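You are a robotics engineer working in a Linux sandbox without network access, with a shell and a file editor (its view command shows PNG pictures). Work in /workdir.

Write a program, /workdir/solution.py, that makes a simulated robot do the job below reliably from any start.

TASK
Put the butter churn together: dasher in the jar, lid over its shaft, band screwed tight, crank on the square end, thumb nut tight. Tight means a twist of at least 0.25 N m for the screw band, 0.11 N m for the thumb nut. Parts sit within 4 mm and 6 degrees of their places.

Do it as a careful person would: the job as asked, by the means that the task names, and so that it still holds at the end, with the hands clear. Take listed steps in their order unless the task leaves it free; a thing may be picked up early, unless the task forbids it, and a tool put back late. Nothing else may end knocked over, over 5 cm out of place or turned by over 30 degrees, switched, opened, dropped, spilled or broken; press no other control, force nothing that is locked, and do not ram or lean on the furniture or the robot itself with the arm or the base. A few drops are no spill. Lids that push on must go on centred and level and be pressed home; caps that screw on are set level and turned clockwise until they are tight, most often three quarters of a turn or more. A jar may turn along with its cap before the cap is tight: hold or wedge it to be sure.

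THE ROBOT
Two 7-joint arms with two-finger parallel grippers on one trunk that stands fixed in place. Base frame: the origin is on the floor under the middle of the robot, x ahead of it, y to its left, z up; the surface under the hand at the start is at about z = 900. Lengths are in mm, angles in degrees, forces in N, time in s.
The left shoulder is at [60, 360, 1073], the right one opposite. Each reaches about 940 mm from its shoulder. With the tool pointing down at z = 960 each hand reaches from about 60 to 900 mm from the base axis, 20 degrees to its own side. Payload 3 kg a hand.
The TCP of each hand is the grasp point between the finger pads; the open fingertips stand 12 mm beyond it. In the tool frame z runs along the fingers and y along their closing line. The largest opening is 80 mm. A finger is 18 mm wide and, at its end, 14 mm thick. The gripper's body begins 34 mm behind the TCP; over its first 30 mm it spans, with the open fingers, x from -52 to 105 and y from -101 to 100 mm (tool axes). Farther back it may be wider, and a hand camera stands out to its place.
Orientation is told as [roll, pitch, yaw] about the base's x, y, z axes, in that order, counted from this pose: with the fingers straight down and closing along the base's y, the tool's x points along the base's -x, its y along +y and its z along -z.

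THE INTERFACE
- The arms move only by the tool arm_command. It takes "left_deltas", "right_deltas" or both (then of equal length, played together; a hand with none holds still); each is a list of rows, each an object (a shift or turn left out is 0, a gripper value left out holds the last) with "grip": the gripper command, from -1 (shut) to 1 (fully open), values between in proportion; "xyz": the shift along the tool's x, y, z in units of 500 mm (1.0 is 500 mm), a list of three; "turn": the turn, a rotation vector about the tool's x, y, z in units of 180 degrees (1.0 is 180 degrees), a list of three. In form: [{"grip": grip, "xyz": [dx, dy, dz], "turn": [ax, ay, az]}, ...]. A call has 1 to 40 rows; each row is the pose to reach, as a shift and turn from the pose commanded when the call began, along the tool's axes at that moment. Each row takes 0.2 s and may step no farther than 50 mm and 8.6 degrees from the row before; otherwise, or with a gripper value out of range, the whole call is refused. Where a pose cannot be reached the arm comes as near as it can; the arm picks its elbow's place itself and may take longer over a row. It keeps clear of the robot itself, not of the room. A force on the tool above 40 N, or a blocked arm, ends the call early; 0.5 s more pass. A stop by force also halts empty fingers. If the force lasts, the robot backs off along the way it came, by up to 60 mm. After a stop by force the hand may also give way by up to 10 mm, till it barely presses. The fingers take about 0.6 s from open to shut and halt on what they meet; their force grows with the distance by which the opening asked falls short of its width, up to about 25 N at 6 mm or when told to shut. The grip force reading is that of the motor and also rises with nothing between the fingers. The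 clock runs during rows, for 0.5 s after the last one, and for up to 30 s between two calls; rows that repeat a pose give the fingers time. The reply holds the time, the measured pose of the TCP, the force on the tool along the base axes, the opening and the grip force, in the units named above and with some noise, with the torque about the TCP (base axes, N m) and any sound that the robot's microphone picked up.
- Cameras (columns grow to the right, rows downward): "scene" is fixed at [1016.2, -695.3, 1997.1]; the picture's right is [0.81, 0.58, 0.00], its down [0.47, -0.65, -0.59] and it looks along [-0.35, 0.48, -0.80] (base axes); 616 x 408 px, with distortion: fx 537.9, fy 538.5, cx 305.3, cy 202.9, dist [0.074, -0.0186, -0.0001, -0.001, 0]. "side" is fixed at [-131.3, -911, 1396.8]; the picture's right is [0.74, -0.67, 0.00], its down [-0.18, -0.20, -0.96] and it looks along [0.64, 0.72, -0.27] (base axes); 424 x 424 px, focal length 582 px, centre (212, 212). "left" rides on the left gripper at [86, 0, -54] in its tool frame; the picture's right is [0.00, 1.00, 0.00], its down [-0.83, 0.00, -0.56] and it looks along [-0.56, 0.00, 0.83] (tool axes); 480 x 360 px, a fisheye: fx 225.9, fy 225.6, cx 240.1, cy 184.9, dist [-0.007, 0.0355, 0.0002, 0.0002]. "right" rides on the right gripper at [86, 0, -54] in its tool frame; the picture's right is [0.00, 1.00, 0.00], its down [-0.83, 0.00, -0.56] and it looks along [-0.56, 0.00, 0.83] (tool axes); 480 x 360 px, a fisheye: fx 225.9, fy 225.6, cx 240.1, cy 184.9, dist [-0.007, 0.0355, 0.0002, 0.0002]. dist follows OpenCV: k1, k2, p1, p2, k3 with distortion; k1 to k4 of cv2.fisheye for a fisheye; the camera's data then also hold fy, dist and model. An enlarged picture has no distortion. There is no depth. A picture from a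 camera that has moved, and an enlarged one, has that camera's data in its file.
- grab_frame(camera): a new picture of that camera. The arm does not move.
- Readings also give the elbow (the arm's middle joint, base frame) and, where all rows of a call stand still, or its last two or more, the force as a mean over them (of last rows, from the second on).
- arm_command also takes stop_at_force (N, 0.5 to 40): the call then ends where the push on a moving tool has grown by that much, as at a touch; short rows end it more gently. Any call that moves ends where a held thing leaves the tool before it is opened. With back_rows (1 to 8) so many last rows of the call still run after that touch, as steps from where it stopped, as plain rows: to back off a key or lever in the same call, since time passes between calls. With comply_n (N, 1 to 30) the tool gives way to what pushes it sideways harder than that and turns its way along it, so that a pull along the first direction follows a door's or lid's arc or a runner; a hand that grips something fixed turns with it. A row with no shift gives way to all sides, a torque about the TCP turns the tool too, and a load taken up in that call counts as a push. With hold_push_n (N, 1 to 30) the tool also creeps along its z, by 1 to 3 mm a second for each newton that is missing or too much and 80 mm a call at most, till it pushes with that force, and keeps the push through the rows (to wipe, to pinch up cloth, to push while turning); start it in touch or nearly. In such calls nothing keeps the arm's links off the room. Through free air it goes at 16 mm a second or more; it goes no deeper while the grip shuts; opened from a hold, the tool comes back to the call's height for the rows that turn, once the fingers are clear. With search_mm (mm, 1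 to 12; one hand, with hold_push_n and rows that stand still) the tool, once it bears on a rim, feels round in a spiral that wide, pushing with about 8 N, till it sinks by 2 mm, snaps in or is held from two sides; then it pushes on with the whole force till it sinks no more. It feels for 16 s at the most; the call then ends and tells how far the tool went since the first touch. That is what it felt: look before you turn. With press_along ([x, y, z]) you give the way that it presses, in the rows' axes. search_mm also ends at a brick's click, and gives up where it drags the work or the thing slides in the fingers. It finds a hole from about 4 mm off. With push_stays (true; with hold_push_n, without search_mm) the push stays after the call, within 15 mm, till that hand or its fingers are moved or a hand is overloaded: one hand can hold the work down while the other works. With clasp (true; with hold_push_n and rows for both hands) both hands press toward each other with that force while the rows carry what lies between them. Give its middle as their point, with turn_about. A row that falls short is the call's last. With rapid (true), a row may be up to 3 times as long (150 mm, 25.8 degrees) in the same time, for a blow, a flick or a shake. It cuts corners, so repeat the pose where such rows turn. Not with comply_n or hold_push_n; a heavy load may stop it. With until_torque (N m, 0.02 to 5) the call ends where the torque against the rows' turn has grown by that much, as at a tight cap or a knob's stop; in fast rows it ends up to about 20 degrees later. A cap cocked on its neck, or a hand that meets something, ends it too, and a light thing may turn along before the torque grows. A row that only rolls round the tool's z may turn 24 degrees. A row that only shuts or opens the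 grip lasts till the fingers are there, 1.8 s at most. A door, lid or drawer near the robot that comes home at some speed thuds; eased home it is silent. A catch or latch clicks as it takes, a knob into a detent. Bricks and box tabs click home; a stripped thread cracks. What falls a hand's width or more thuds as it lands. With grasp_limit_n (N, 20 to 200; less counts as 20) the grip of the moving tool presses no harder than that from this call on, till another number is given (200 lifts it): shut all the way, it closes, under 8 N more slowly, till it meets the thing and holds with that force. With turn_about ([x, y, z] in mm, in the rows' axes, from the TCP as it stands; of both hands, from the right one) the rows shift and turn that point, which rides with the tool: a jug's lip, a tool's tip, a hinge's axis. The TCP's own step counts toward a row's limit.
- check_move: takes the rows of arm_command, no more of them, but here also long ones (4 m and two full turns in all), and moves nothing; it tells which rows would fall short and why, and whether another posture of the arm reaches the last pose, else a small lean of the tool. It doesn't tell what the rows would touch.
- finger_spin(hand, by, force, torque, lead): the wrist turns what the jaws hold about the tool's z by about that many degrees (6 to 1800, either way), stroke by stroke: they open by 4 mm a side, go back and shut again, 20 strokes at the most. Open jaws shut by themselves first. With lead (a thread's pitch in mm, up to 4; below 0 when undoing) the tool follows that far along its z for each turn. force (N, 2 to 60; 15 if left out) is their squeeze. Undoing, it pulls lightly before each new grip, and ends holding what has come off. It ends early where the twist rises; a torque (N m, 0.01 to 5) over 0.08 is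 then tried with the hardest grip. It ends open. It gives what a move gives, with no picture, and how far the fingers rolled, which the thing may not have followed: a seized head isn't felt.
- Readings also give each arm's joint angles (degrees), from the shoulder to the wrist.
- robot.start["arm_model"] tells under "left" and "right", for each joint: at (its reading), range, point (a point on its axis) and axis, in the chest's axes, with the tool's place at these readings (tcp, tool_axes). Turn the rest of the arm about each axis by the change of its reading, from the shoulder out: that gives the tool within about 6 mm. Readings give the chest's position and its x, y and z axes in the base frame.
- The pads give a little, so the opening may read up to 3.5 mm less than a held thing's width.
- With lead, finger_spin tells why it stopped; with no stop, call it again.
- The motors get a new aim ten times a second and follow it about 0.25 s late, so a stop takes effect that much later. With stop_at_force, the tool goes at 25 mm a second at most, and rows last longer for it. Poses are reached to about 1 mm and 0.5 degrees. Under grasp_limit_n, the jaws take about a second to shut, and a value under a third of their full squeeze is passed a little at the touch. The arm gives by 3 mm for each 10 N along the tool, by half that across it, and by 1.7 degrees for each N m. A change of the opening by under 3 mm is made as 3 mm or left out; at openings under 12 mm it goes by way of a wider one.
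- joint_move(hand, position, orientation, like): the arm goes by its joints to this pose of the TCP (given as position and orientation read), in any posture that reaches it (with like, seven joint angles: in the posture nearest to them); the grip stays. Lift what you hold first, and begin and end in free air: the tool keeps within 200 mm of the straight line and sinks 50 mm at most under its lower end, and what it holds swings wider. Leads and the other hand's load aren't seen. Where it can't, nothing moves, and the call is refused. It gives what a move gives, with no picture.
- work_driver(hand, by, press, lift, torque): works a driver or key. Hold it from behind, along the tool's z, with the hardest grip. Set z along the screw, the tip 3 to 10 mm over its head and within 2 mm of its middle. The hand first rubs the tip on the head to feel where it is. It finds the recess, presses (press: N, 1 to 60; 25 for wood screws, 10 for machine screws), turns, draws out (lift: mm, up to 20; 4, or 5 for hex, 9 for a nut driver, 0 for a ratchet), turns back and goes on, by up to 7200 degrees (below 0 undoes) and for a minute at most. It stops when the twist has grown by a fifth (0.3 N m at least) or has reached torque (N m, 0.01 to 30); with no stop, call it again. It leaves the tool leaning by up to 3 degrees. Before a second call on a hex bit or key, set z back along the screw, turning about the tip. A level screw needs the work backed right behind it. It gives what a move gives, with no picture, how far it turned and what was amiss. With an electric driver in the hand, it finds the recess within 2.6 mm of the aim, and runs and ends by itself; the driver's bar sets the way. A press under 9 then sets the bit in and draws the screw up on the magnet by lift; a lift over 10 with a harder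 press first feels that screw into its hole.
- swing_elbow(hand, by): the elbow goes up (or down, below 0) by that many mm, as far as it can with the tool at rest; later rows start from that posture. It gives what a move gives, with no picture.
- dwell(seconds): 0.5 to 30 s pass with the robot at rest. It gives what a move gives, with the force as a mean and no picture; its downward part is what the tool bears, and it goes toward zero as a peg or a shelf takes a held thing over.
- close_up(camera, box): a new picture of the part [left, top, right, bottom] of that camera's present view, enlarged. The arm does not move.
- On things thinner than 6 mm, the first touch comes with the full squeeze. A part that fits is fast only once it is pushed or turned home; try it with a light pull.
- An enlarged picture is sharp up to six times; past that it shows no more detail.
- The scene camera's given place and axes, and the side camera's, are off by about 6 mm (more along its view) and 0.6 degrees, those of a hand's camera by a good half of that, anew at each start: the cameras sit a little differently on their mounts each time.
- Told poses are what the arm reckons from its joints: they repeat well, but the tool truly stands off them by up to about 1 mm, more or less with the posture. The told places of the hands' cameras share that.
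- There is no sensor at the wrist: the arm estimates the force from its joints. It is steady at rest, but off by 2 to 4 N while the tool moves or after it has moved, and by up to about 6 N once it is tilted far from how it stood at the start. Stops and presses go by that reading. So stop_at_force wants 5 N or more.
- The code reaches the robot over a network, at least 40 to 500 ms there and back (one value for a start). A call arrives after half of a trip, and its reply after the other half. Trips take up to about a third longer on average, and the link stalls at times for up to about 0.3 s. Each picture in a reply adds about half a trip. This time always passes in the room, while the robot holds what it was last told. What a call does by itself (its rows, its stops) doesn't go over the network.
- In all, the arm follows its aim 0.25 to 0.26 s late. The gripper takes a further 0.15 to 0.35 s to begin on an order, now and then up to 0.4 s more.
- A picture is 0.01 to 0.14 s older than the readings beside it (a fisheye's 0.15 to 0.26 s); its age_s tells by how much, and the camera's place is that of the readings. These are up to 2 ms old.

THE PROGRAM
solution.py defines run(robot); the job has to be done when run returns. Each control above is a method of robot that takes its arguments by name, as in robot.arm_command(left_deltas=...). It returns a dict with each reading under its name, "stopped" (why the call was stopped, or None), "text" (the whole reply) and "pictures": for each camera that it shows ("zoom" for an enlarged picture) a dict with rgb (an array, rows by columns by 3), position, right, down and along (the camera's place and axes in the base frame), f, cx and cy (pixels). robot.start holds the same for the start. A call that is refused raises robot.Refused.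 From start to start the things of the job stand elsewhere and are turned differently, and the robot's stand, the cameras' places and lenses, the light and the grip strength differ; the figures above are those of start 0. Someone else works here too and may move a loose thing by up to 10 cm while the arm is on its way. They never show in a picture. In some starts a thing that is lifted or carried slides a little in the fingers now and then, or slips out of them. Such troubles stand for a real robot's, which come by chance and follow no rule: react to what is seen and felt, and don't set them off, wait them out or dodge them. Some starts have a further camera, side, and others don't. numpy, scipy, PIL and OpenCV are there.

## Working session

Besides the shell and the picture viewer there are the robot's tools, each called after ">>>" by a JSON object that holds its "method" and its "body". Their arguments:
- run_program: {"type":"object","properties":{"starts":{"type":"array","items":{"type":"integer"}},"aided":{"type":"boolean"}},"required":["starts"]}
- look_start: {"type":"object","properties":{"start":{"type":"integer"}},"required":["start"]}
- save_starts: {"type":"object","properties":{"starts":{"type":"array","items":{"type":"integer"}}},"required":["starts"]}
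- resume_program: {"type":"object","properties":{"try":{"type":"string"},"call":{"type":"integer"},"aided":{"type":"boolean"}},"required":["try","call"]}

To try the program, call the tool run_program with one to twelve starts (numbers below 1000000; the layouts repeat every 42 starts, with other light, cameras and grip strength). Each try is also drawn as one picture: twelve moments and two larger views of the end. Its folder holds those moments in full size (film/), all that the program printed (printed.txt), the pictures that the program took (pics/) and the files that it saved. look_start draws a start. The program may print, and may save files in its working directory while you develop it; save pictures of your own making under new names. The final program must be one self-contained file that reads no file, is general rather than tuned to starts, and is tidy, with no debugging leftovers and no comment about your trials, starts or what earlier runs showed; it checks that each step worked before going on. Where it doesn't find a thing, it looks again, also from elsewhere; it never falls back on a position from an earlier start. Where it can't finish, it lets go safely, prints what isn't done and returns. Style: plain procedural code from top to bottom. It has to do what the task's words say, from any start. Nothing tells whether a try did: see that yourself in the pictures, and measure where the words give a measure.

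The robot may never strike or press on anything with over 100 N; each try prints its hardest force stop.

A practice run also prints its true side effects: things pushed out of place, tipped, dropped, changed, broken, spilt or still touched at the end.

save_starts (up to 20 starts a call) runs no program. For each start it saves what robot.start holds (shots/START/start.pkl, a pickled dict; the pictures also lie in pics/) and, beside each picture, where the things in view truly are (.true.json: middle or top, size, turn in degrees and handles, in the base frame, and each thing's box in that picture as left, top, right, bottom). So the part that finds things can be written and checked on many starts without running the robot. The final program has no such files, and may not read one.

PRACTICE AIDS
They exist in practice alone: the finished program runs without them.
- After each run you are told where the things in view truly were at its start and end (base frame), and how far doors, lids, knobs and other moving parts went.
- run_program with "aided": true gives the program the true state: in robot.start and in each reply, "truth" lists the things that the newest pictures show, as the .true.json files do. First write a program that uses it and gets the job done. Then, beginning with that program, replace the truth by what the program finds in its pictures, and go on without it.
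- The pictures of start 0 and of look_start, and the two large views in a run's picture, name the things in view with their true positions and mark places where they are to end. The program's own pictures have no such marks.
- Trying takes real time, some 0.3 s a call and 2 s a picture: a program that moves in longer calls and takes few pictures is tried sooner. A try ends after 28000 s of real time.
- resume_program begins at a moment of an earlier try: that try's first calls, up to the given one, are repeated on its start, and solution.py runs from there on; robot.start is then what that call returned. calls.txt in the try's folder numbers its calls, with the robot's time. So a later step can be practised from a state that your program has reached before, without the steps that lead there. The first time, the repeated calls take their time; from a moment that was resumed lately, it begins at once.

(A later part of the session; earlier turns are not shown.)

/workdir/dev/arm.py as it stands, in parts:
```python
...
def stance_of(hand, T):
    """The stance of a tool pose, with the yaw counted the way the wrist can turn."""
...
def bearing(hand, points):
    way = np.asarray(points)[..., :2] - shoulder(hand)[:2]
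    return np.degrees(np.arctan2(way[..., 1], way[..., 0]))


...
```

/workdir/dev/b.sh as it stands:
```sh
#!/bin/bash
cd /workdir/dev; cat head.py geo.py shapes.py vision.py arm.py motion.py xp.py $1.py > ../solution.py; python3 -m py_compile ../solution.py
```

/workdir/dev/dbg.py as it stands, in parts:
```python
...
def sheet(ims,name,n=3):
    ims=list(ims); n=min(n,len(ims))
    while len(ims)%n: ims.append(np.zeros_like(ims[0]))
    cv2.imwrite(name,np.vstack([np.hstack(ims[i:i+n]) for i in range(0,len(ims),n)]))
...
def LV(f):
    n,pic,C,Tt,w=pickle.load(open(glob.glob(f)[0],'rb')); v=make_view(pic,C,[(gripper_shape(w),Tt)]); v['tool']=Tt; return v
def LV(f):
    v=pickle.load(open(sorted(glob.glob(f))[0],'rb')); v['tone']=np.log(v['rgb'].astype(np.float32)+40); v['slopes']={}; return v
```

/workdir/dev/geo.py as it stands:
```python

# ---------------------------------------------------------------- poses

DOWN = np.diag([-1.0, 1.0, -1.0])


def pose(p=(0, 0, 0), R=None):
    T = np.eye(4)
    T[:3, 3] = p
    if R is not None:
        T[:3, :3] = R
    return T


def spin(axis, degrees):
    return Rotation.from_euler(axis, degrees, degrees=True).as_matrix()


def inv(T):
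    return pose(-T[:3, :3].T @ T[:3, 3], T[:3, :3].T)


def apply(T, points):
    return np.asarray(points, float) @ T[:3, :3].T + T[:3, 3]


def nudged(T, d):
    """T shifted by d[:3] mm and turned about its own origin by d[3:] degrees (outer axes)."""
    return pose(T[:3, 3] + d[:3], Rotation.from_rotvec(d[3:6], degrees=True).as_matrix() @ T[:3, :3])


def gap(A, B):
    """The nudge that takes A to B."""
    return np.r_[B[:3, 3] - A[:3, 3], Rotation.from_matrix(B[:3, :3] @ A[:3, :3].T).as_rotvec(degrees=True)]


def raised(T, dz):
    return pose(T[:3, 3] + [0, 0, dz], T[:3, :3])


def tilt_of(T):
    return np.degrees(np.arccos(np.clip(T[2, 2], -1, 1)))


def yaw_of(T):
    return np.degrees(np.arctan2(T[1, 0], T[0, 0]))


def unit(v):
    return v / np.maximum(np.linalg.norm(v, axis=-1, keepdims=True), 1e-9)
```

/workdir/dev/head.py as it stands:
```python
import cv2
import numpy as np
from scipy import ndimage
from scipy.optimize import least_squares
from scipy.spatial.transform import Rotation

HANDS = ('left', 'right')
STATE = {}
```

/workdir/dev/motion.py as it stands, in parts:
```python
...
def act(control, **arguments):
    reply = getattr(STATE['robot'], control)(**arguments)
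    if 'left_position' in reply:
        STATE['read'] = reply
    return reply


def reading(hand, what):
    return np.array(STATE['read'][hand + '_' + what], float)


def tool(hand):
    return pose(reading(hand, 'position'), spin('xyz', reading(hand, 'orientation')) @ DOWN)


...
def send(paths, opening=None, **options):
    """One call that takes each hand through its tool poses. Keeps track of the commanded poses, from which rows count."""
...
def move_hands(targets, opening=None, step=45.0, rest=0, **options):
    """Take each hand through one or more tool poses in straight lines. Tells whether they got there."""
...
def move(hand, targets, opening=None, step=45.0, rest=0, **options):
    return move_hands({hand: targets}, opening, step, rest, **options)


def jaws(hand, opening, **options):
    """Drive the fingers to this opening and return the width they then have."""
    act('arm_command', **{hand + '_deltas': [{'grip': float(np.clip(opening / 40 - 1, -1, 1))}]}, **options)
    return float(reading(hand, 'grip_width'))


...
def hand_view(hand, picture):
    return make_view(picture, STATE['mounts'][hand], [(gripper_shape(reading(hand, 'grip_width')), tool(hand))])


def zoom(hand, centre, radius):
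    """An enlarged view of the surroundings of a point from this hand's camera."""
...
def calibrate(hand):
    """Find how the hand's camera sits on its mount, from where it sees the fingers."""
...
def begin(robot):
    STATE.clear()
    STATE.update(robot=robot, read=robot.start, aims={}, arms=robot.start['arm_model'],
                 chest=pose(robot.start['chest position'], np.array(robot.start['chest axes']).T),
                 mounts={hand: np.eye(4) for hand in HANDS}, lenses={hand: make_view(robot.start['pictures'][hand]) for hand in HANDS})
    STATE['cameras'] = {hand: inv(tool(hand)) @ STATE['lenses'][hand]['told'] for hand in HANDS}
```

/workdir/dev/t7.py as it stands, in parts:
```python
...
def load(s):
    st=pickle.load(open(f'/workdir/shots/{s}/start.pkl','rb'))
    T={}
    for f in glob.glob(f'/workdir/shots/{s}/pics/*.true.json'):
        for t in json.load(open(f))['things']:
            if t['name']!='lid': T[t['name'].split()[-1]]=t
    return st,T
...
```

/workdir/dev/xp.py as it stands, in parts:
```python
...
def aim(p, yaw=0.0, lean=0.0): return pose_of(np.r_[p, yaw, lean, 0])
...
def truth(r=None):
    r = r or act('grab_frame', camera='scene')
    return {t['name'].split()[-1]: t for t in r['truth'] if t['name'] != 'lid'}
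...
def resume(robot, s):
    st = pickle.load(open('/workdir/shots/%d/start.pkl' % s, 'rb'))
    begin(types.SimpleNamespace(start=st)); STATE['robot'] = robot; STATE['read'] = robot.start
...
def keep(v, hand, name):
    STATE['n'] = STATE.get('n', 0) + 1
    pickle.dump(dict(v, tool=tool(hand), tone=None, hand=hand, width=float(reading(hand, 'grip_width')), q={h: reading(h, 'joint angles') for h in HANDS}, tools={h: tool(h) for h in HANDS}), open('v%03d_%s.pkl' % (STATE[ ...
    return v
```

>>> {"method": "resume_program", "body": {"try": "029_start20", "call": 515, "aided": true}}

```text
start 20: the program ran to its end; ended at 891 s after 47 calls; force stops 0; side effects: none; picture: runs/030_start20/film.png
truly, at the start (base frame, mm): churn jar middle [537.0, 13.0, 975.0], turned 52.0 degrees; wooden dasher middle [661.0, 24.0, 999.0], turned 143.0 degrees; churn lid middle [550.0, 129.0, 916.0], turned -97.0 degrees; crank middle [606.0, -314.0, 921.0], turned 20.0 degrees; screw band middle [547.0, -232.0, 908.0], turned 21.0 degrees; thumb nut middle [527.0, -127.0, 907.0], turned 67.0 degrees; measuring cup middle [820.0, 190.0, 926.0], turned -15.0 degrees; sponge middle [800.0, 360.0, 916.0]; mesh strainer middle [770.0, -291.0, 1018.0], turned -38.0 degrees; spoon middle [810.0, 70.0, 909.0], turned 10.0 degrees; lid middle [980.0, 90.0, 1031.0], turned -55.0 degrees; mixing bowl middle [811.0, -324.0, 974.0], turned -90.0 degrees; heavy cream carton middle [980.0, 90.0, 966.0], turned -55.0 degrees; top drawer middle [695.0, 125.0, 778.0], slid to 0.0 (shut 0.0, open 465.0); raisin dish middle [980.0, 210.0, 923.0], turned -90.0 degrees; salt shaker middle [766.0, -444.0, 935.0], turned -90.0 degrees
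truly, at the end (base frame, mm): churn jar middle [542.0, 20.0, 975.0], turned 157.0 degrees; wooden dasher middle [542.0, 21.0, 1006.0], turned 45.0 degrees; churn lid middle [542.0, 20.0, 1061.0], turned 97.0 degrees; crank middle [523.0, 40.0, 1101.0], turned 134.0 degrees; screw band middle [542.0, 20.0, 1046.0], turned 52.0 degrees; thumb nut middle [542.0, 21.0, 1101.0], turned 87.0 degrees; measuring cup middle [820.0, 190.0, 926.0], turned -15.0 degrees; spoon middle [810.0, 70.0, 909.0], turned 10.0 degrees; top drawer middle [695.0, 125.0, 778.0], slid to 0.0 (shut 0.0, open 465.0); mesh strainer middle [779.0, -308.0, 1018.0], turned -34.0 degrees
truly, parts that move: top drawer slides from 0 (shut) to 465 (open) mm: 0 at the start, 0 to 0 on the way, 0 at the end
 159.0, [541.0, 22.0])
locate nut [ 539.78   20.52 1095.46] yaw -0.0 tilt 0.0 score 0.51 sup 0.72
near t 845.2 [443.5, 116.8, 1156.5] [-45.2  59.7   0.2] F [2.7, -0.2, 0.6] M [0.17, 0.22, -0.3] w 40.2 0.1 
[ 147.5   70.2 -126.9  157.   107.2   60.8  -78.3]
in t 849.5 [499.6, 60.9, 1110.6] [-45.   60.2  -0.1] F [2.1, -0.2, -0.1] M [0.08, 0.11, -0.34] w 40.2 0.0 
(51.0, 138.0, 159.0, [541.0, 22.0])
back t 851.5 [540.0, 21.0, 1107.9] [149.9   0.2   0. ] F [-0.7, 0.3, 1.2] M [-0.04, 0.04, 0.04] w 31.8 0.1 
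turned t 855.8 [540.0, 21.0, 1107.9] [119.8   0.1   0. ] F [0.6, 0.8, 1.6] M [0.08, 0.14, 0.15] w 19.9 42.8 
M [0.16 0.23 0.12 0.15 0.09] tang [0.06 0.14 0.16 0.17 0.07] (25.0, 132.0, 159.0, [541.0, 22.0]) (25.0, 134.0, 159.0, [541.0, 22.0])
back t 858.3 [539.9, 21.2, 1108.1] [150.  -0.   0.] F [0.3, 0.2, 2.1] M [0.15, 0.18, 0.09] w 31.8 0.1 
turned t 862.6 [539.9, 20.6, 1108.0] [120.   -0.2  -0.2] F [1.0, 0.5, 2.2] M [0.04, 0.1, 0.16] w 18.9 43.1 
M [0.02 0.12 0.22 0.16 0.03] tang [0.08 0.09 0.18 0.18 0.11] (10.0, 132.0, 157.0, [541.0, 21.0]) (10.0, 135.0, 157.0, [541.0, 21.0])
back t 865.3 [539.4, 20.3, 1108.9] [149.9  -0.3  -0.1] F [0.0, 0.4, 0.9] M [0.02, 0.12, 0.15] w 31.8 0.0 
turned t 869.6 [539.7, 20.7, 1108.9] [120.3   0.1  -0.2] F [-1.4, 0.2, 0.7] M [0.11, -0.02, 0.17] w 19.9 42.8 
M [0.15 0.24 0.25 0.17 0.06] tang [0.11 0.16 0.16 0.15 0.07] (344.0, 131.0, 157.0, [541.0, 20.0]) (344.0, 134.0, 157.0, [542.0, 21.0])
back t 872.1 [540.1, 20.2, 1108.7] [150.    0.   -0.2] F [-0.1, -0.4, -0.2] M [0.1, 0.07, 0.11] w 31.8 0.1 
turned t 876.4 [539.6, 20.4, 1108.7] [120.   -0.1  -0.1] F [0.6, -0.2, -0.2] M [0.12, 0.14, 0.28] w 18.5 43.1 
M [0.16 0.31 0.26 0.28 0.14] tang [0.07 0.03 0.14 0.13 0.02] (326.0, 131.0, 157.0, [541.0, 20.0]) (326.0, 135.0, 157.0, [542.0, 21.0])
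back t 879.1 [539.4, 20.6, 1108.8] [149.8  -0.1   0.2] F [1.7, 1.1, 0.9] M [0.03, 0.27, 0.04] w 31.8 0.2 
turned t 883.4 [539.9, 20.0, 1108.7] [119.9   0.2  -0.1] F [1.2, 1.6, 0.8] M [0.05, -0.03, 0.08] w 19.6 43.2 
M [0.04 0.23 0.25 0.08 0.08] tang [0.   0.13 0.2  0.03 0.02] (315.0, 132.0, 157.0, [541.0, 20.0]) (315.0, 135.0, 157.0, [542.0, 21.0])
back t 886.0 [539.8, 20.3, 1108.7] [150.1   0.1  -0.1] F [-1.0, 0.2, 0.7] M [0.1, 0.02, 0.06] w 31.5 0.2 
turned t 890.3 [539.8, 20.5, 1108.6] [119.9  -0.1  -0.2] F [0.5, 0.7, 0.7] M [0.06, 0.1, 0.17] w 19.6 43.3 
M [0.16 0.41 0.36 0.17 0.13] tang [0.14 0.38 0.25 0.09 0.04] (313.0, 132.0, 157.0, [541.0, 20.0]) (313.0, 134.0, 157.0, [542.0, 20.0])
```

```bash
cd /workdir/dev; tail -1 ../runs/030_start20/calls.txt; grep -n "" ../runs/030_start20/calls.txt | sed -n 515,530p;  cat > e26.py <<'EOF'
def rel():
    T = truth(STATE['read'])
    if 'crank' not in T or 'nut' not in T: T = truth()
    return (T['nut']['yaw'] - T['crank']['yaw']) % 360, T['crank']['yaw'], T['jar']['yaw'], T['jar']['centre'][:2]
def run(robot):
    resume(robot, 20)
    STATE['mounts'] = pickle.load(open('/workdir/runs/018_start20/mount.pkl', 'rb'))
    h = 'right'; b = 'left'; act('grab_frame', camera='scene')
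    N = pose([539.8, 20.5, 1095.5])
    for limit in (0.1, 0.1, 0.15, 0.15, 0.2, 0.2, 0.25, 0.25, 0.3, 0.3, 0.4, 0.4, 0.6):
        g = aim(N[:3, 3] + [0, 0, 11], 155); move(h, g)
        jaws(h, 0); M = [reading(h, 'moment')[2]]; F = [reading(b, 'force')]; w = reading(h, 'grip_width')
        ok = send({h: [g @ pose(R=spin('z', a)) for a in range(3, 40, 3)]}, until_torque=limit); M.append(reading(h, 'moment')[2]); F.append(reading(b, 'force'))
        a = 155 - stance_of(h, tool(h))[3]; w2 = reading(h, 'grip_width'); now = rel(); r = STATE['read']
        if 'crack' in r['text'] or 'sound' in r['text']: print(r['text'])
        jaws(h, 32); M.append(reading(h, 'moment')[2]); F.append(reading(b, 'force'))
        print(limit, ok, '%.0f' % a, w, w2, 'M', np.array(M), 'tang', np.array(F) @ spin('z', 135)[:, 1] * -0.0553, now)
        if not ok: last = r['stopped']
    print(last)
EOF
./b.sh e26
```

```text
562 891.4 s arm_command
515:515 831.9 s arm_command
516:516 832.0 s grab_frame
517:517 836.3 s arm_command
518:518 837.5 s arm_command
519:519 838.9 s arm_command
520:520 840.0 s arm_command
521:521 841.6 s arm_command
522:522 841.7 s close_up
523:523 845.2 s arm_command
524:524 849.5 s arm_command
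525:525 850.5 s arm_command
526:526 850.6 s close_up
527:527 851.5 s arm_command
528:528 852.8 s arm_command
529:529 853.8 s arm_command
530:530 854.8 s arm_command
```

>>> {"method": "resume_program", "body": {"try": "030_start20", "call": 526, "aided": true}}

```text
start 20: the program ran to its end; ended at 930 s after 53 calls; force stops 0; side effects: none; picture: runs/031_start20/film.png
truly, at the start (base frame, mm): churn jar middle [537.0, 13.0, 975.0], turned 52.0 degrees; wooden dasher middle [661.0, 24.0, 999.0], turned 143.0 degrees; churn lid middle [550.0, 129.0, 916.0], turned -97.0 degrees; crank middle [606.0, -314.0, 921.0], turned 20.0 degrees; screw band middle [547.0, -232.0, 908.0], turned 21.0 degrees; thumb nut middle [527.0, -127.0, 907.0], turned 67.0 degrees; measuring cup middle [820.0, 190.0, 926.0], turned -15.0 degrees; sponge middle [800.0, 360.0, 916.0]; mesh strainer middle [770.0, -291.0, 1018.0], turned -38.0 degrees; spoon middle [810.0, 70.0, 909.0], turned 10.0 degrees; lid middle [980.0, 90.0, 1031.0], turned -55.0 degrees; mixing bowl middle [811.0, -324.0, 974.0], turned -90.0 degrees; heavy cream carton middle [980.0, 90.0, 966.0], turned -55.0 degrees; top drawer middle [695.0, 125.0, 778.0], slid to 0.0 (shut 0.0, open 465.0); raisin dish middle [980.0, 210.0, 923.0], turned -90.0 degrees; salt shaker middle [766.0, -444.0, 935.0], turned -90.0 degrees
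truly, at the end (base frame, mm): churn jar middle [541.0, 19.0, 975.0], turned 154.0 degrees; wooden dasher middle [542.0, 17.0, 1006.0], turned 29.0 degrees; churn lid middle [542.0, 18.0, 1061.0], turned 94.0 degrees; crank middle [528.0, 42.0, 1101.0], turned 117.0 degrees; screw band middle [541.0, 19.0, 1046.0], turned 49.0 degrees; thumb nut middle [541.0, 18.0, 1101.0], turned 51.0 degrees; measuring cup middle [820.0, 190.0, 926.0], turned -15.0 degrees; spoon middle [810.0, 70.0, 909.0], turned 10.0 degrees; top drawer middle [695.0, 125.0, 778.0], slid to 0.0 (shut 0.0, open 465.0); mesh strainer middle [779.0, -308.0, 1018.0], turned -34.0 degrees
truly, parts that move: top drawer slides from 0 (shut) to 465 (open) mm: 0 at the start, 0 to 0 on the way, 0 at the end
0.1 False 9 19.6 19.6 M [0.18 0.16 0.16] tang [0.06 0.09 0.09] (45.0, 132.0, 159.0, [540.0, 22.0])
0.1 False 2 18.9 18.9 M [0.11 0.13 0.14] tang [0.09 0.17 0.16] (42.0, 133.0, 159.0, [541.0, 22.0])
0.15 False 4 18.9 18.9 M [0.04 0.03 0.04] tang [0.16 0.13 0.12] (40.0, 133.0, 159.0, [541.0, 22.0])
0.15 False 5 18.9 18.9 M [0.   0.01 0.02] tang [0.11 0.05 0.05] (39.0, 132.0, 159.0, [541.0, 22.0])
0.2 False 29 18.9 18.9 M [0.12 0.16 0.17] tang [0.08 0.14 0.14] (19.0, 130.0, 158.0, [541.0, 21.0])
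0.2 False 28 19.9 19.9 M [0.1  0.19 0.17] tang [0.14 0.06 0.04] (354.0, 129.0, 158.0, [541.0, 21.0])
0.25 False 22 18.9 18.9 M [-0.07  0.13  0.13] tang [0.01 0.08 0.07] (341.0, 129.0, 158.0, [541.0, 21.0])
0.25 True 39 19.9 18.9 M [0.27 0.11 0.01] tang [0.1  0.05 0.05] (320.0, 131.0, 158.0, [541.0, 21.0])
0.3 False 8 18.9 18.9 M [0.11 0.16 0.14] tang [0.09 0.18 0.08] (315.0, 126.0, 157.0, [542.0, 21.0])
0.3 False 15 18.9 18.9 M [0.15 0.11 0.04] tang [0.07 0.06 0.04] (313.0, 122.0, 155.0, [541.0, 19.0])
0.4 False 17 18.9 18.9 M [-0.05  0.11  0.07] tang [ 0.01  0.03 -0.01] (313.0, 120.0, 154.0, [541.0, 19.0])
0.4 False 24 19.9 18.9 M [0.06 0.14 0.07] tang [-0.01  0.02 -0.02] (309.0, 116.0, 154.0, [541.0, 19.0])
0.6 True 39 19.9 18.9 M [0.02 0.37 0.16] tang [-0.02  0.18  0.  ] (294.0, 115.0, 154.0, [541.0, 19.0])
stopped in row 9 (right hand): the torque grew by the amount asked; the commanded pose is now the measured one
```

```bash
cd /workdir/dev; cat > t15.py <<'EOF'
exec(open('/workdir/dev/dbg.py').read())
s=int(sys.argv[1])
F=sorted(glob.glob(f'/workdir/runs/017_start{s}/v*survey.pkl'))+glob.glob(f'/workdir/runs/017_start{s}/v*scene.pkl')
ims=[cv2.resize(LV(f)['rgb'][:,:,::-1],(480,360)) for f in F]
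sheet(ims,'/workdir/v/a.png',4)
EOF
python3 t15.py 5
```

```text
(no output)
```

View /workdir/v/a.png

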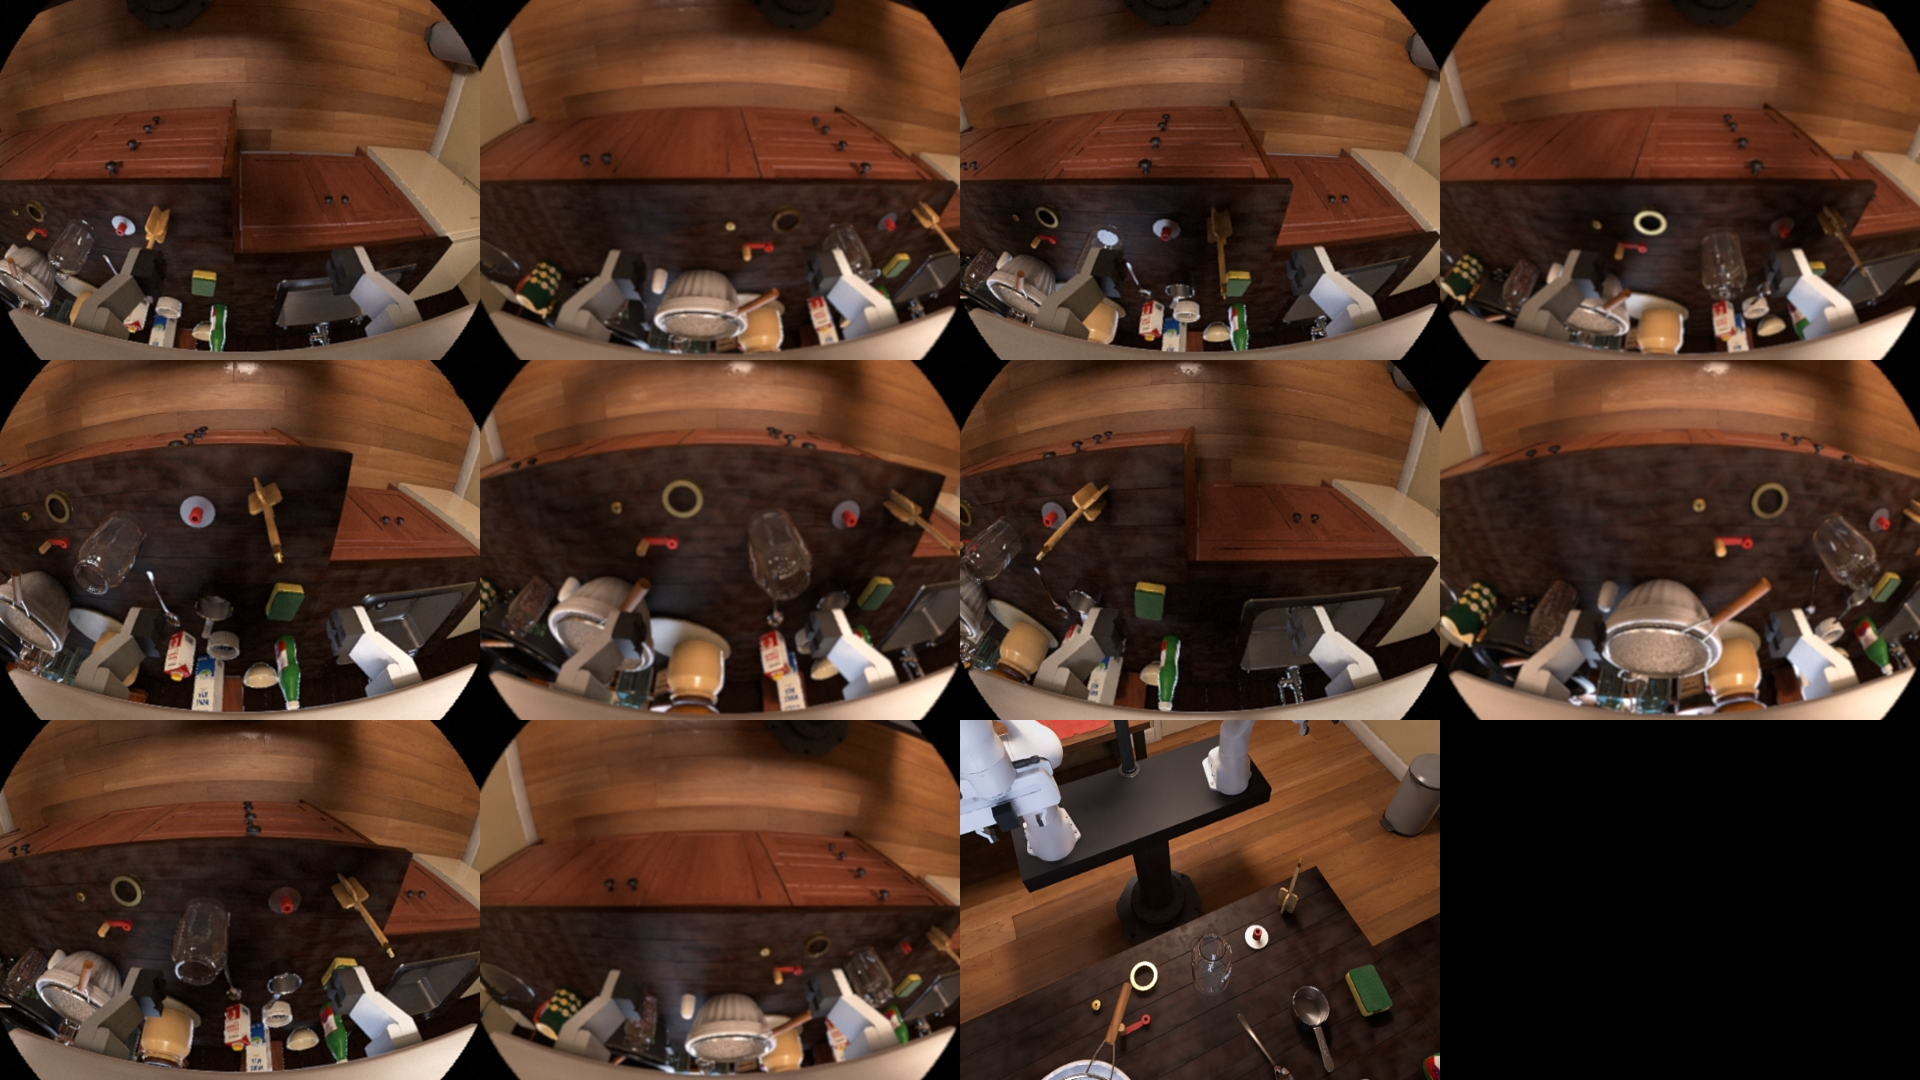

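```bash
cd /workdir/dev; cat > e27.py <<'EOF'
SURVEY = [(480, 160, 0, 0), (450, 380, 0, 0), (660, 380, 0, 0), (660, 160, 0, 0), (700, 330, -110, -15), (760, 340, -175, -30), (790, 135, -190, -30), (590, 170, -190, -30)]
def run(robot):
    begin(robot)
    print({k: v for k, v in act('check_move', left_deltas=[{'xyz': [-0.1, 0, 0]}, {'xyz': [-1.2, 0, 0]}]).items() if k != 'truth'})
    for k, (x, y, yaw, lean) in enumerate(SURVEY):
        ok = move_hands({'left': aim((x, y, 1200), yaw, lean), 'right': aim((x, -y, 1200), -yaw, lean)}, 40, rest=2)
        if k == 0:
            print(STATE['read'].get('pictures', {}).keys(), [calibrate(h) for h in HANDS])
        print(k, ok, STATE['read']['time_s'], [reading(h, 'joint angles').round() for h in HANDS])
        for h in HANDS:
            keep(hand_view(h, act('grab_frame', camera=h)['pictures'][h]), h, 'survey')
    T = dict(truth(robot.start), **truth()); pickle.dump((T, STATE['mounts']), open('truth.pkl', 'wb'))
    move_hands({'left': aim((380, 520, 1230), -90), 'right': aim((380, -520, 1230), 90)})
    J = np.array(T['jar']['centre']); h = 'left' if J[1] > 0 else 'right'; sg = 1 if h == 'right' else -1
    b = bearing(h, J); u = spin('z', b)[:, 0]
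    for d, z, yaw, lean in ((0, 1190, b + 160 * sg, -30), (0, 1130, b + 160 * sg, -30), (-40, 1130, b + 90 * sg, 0), (-40, 1130, b, 0), (-90, 1120, b, 30)):
        ok = move(h, aim(np.r_[J[:2], z] + d * u, yaw, lean), rest=1)
        keep(zoom(h, np.r_[J[:2], 1010], 85), h, 'jar')
EOF
./b.sh e27
```

```text
(no output)
```

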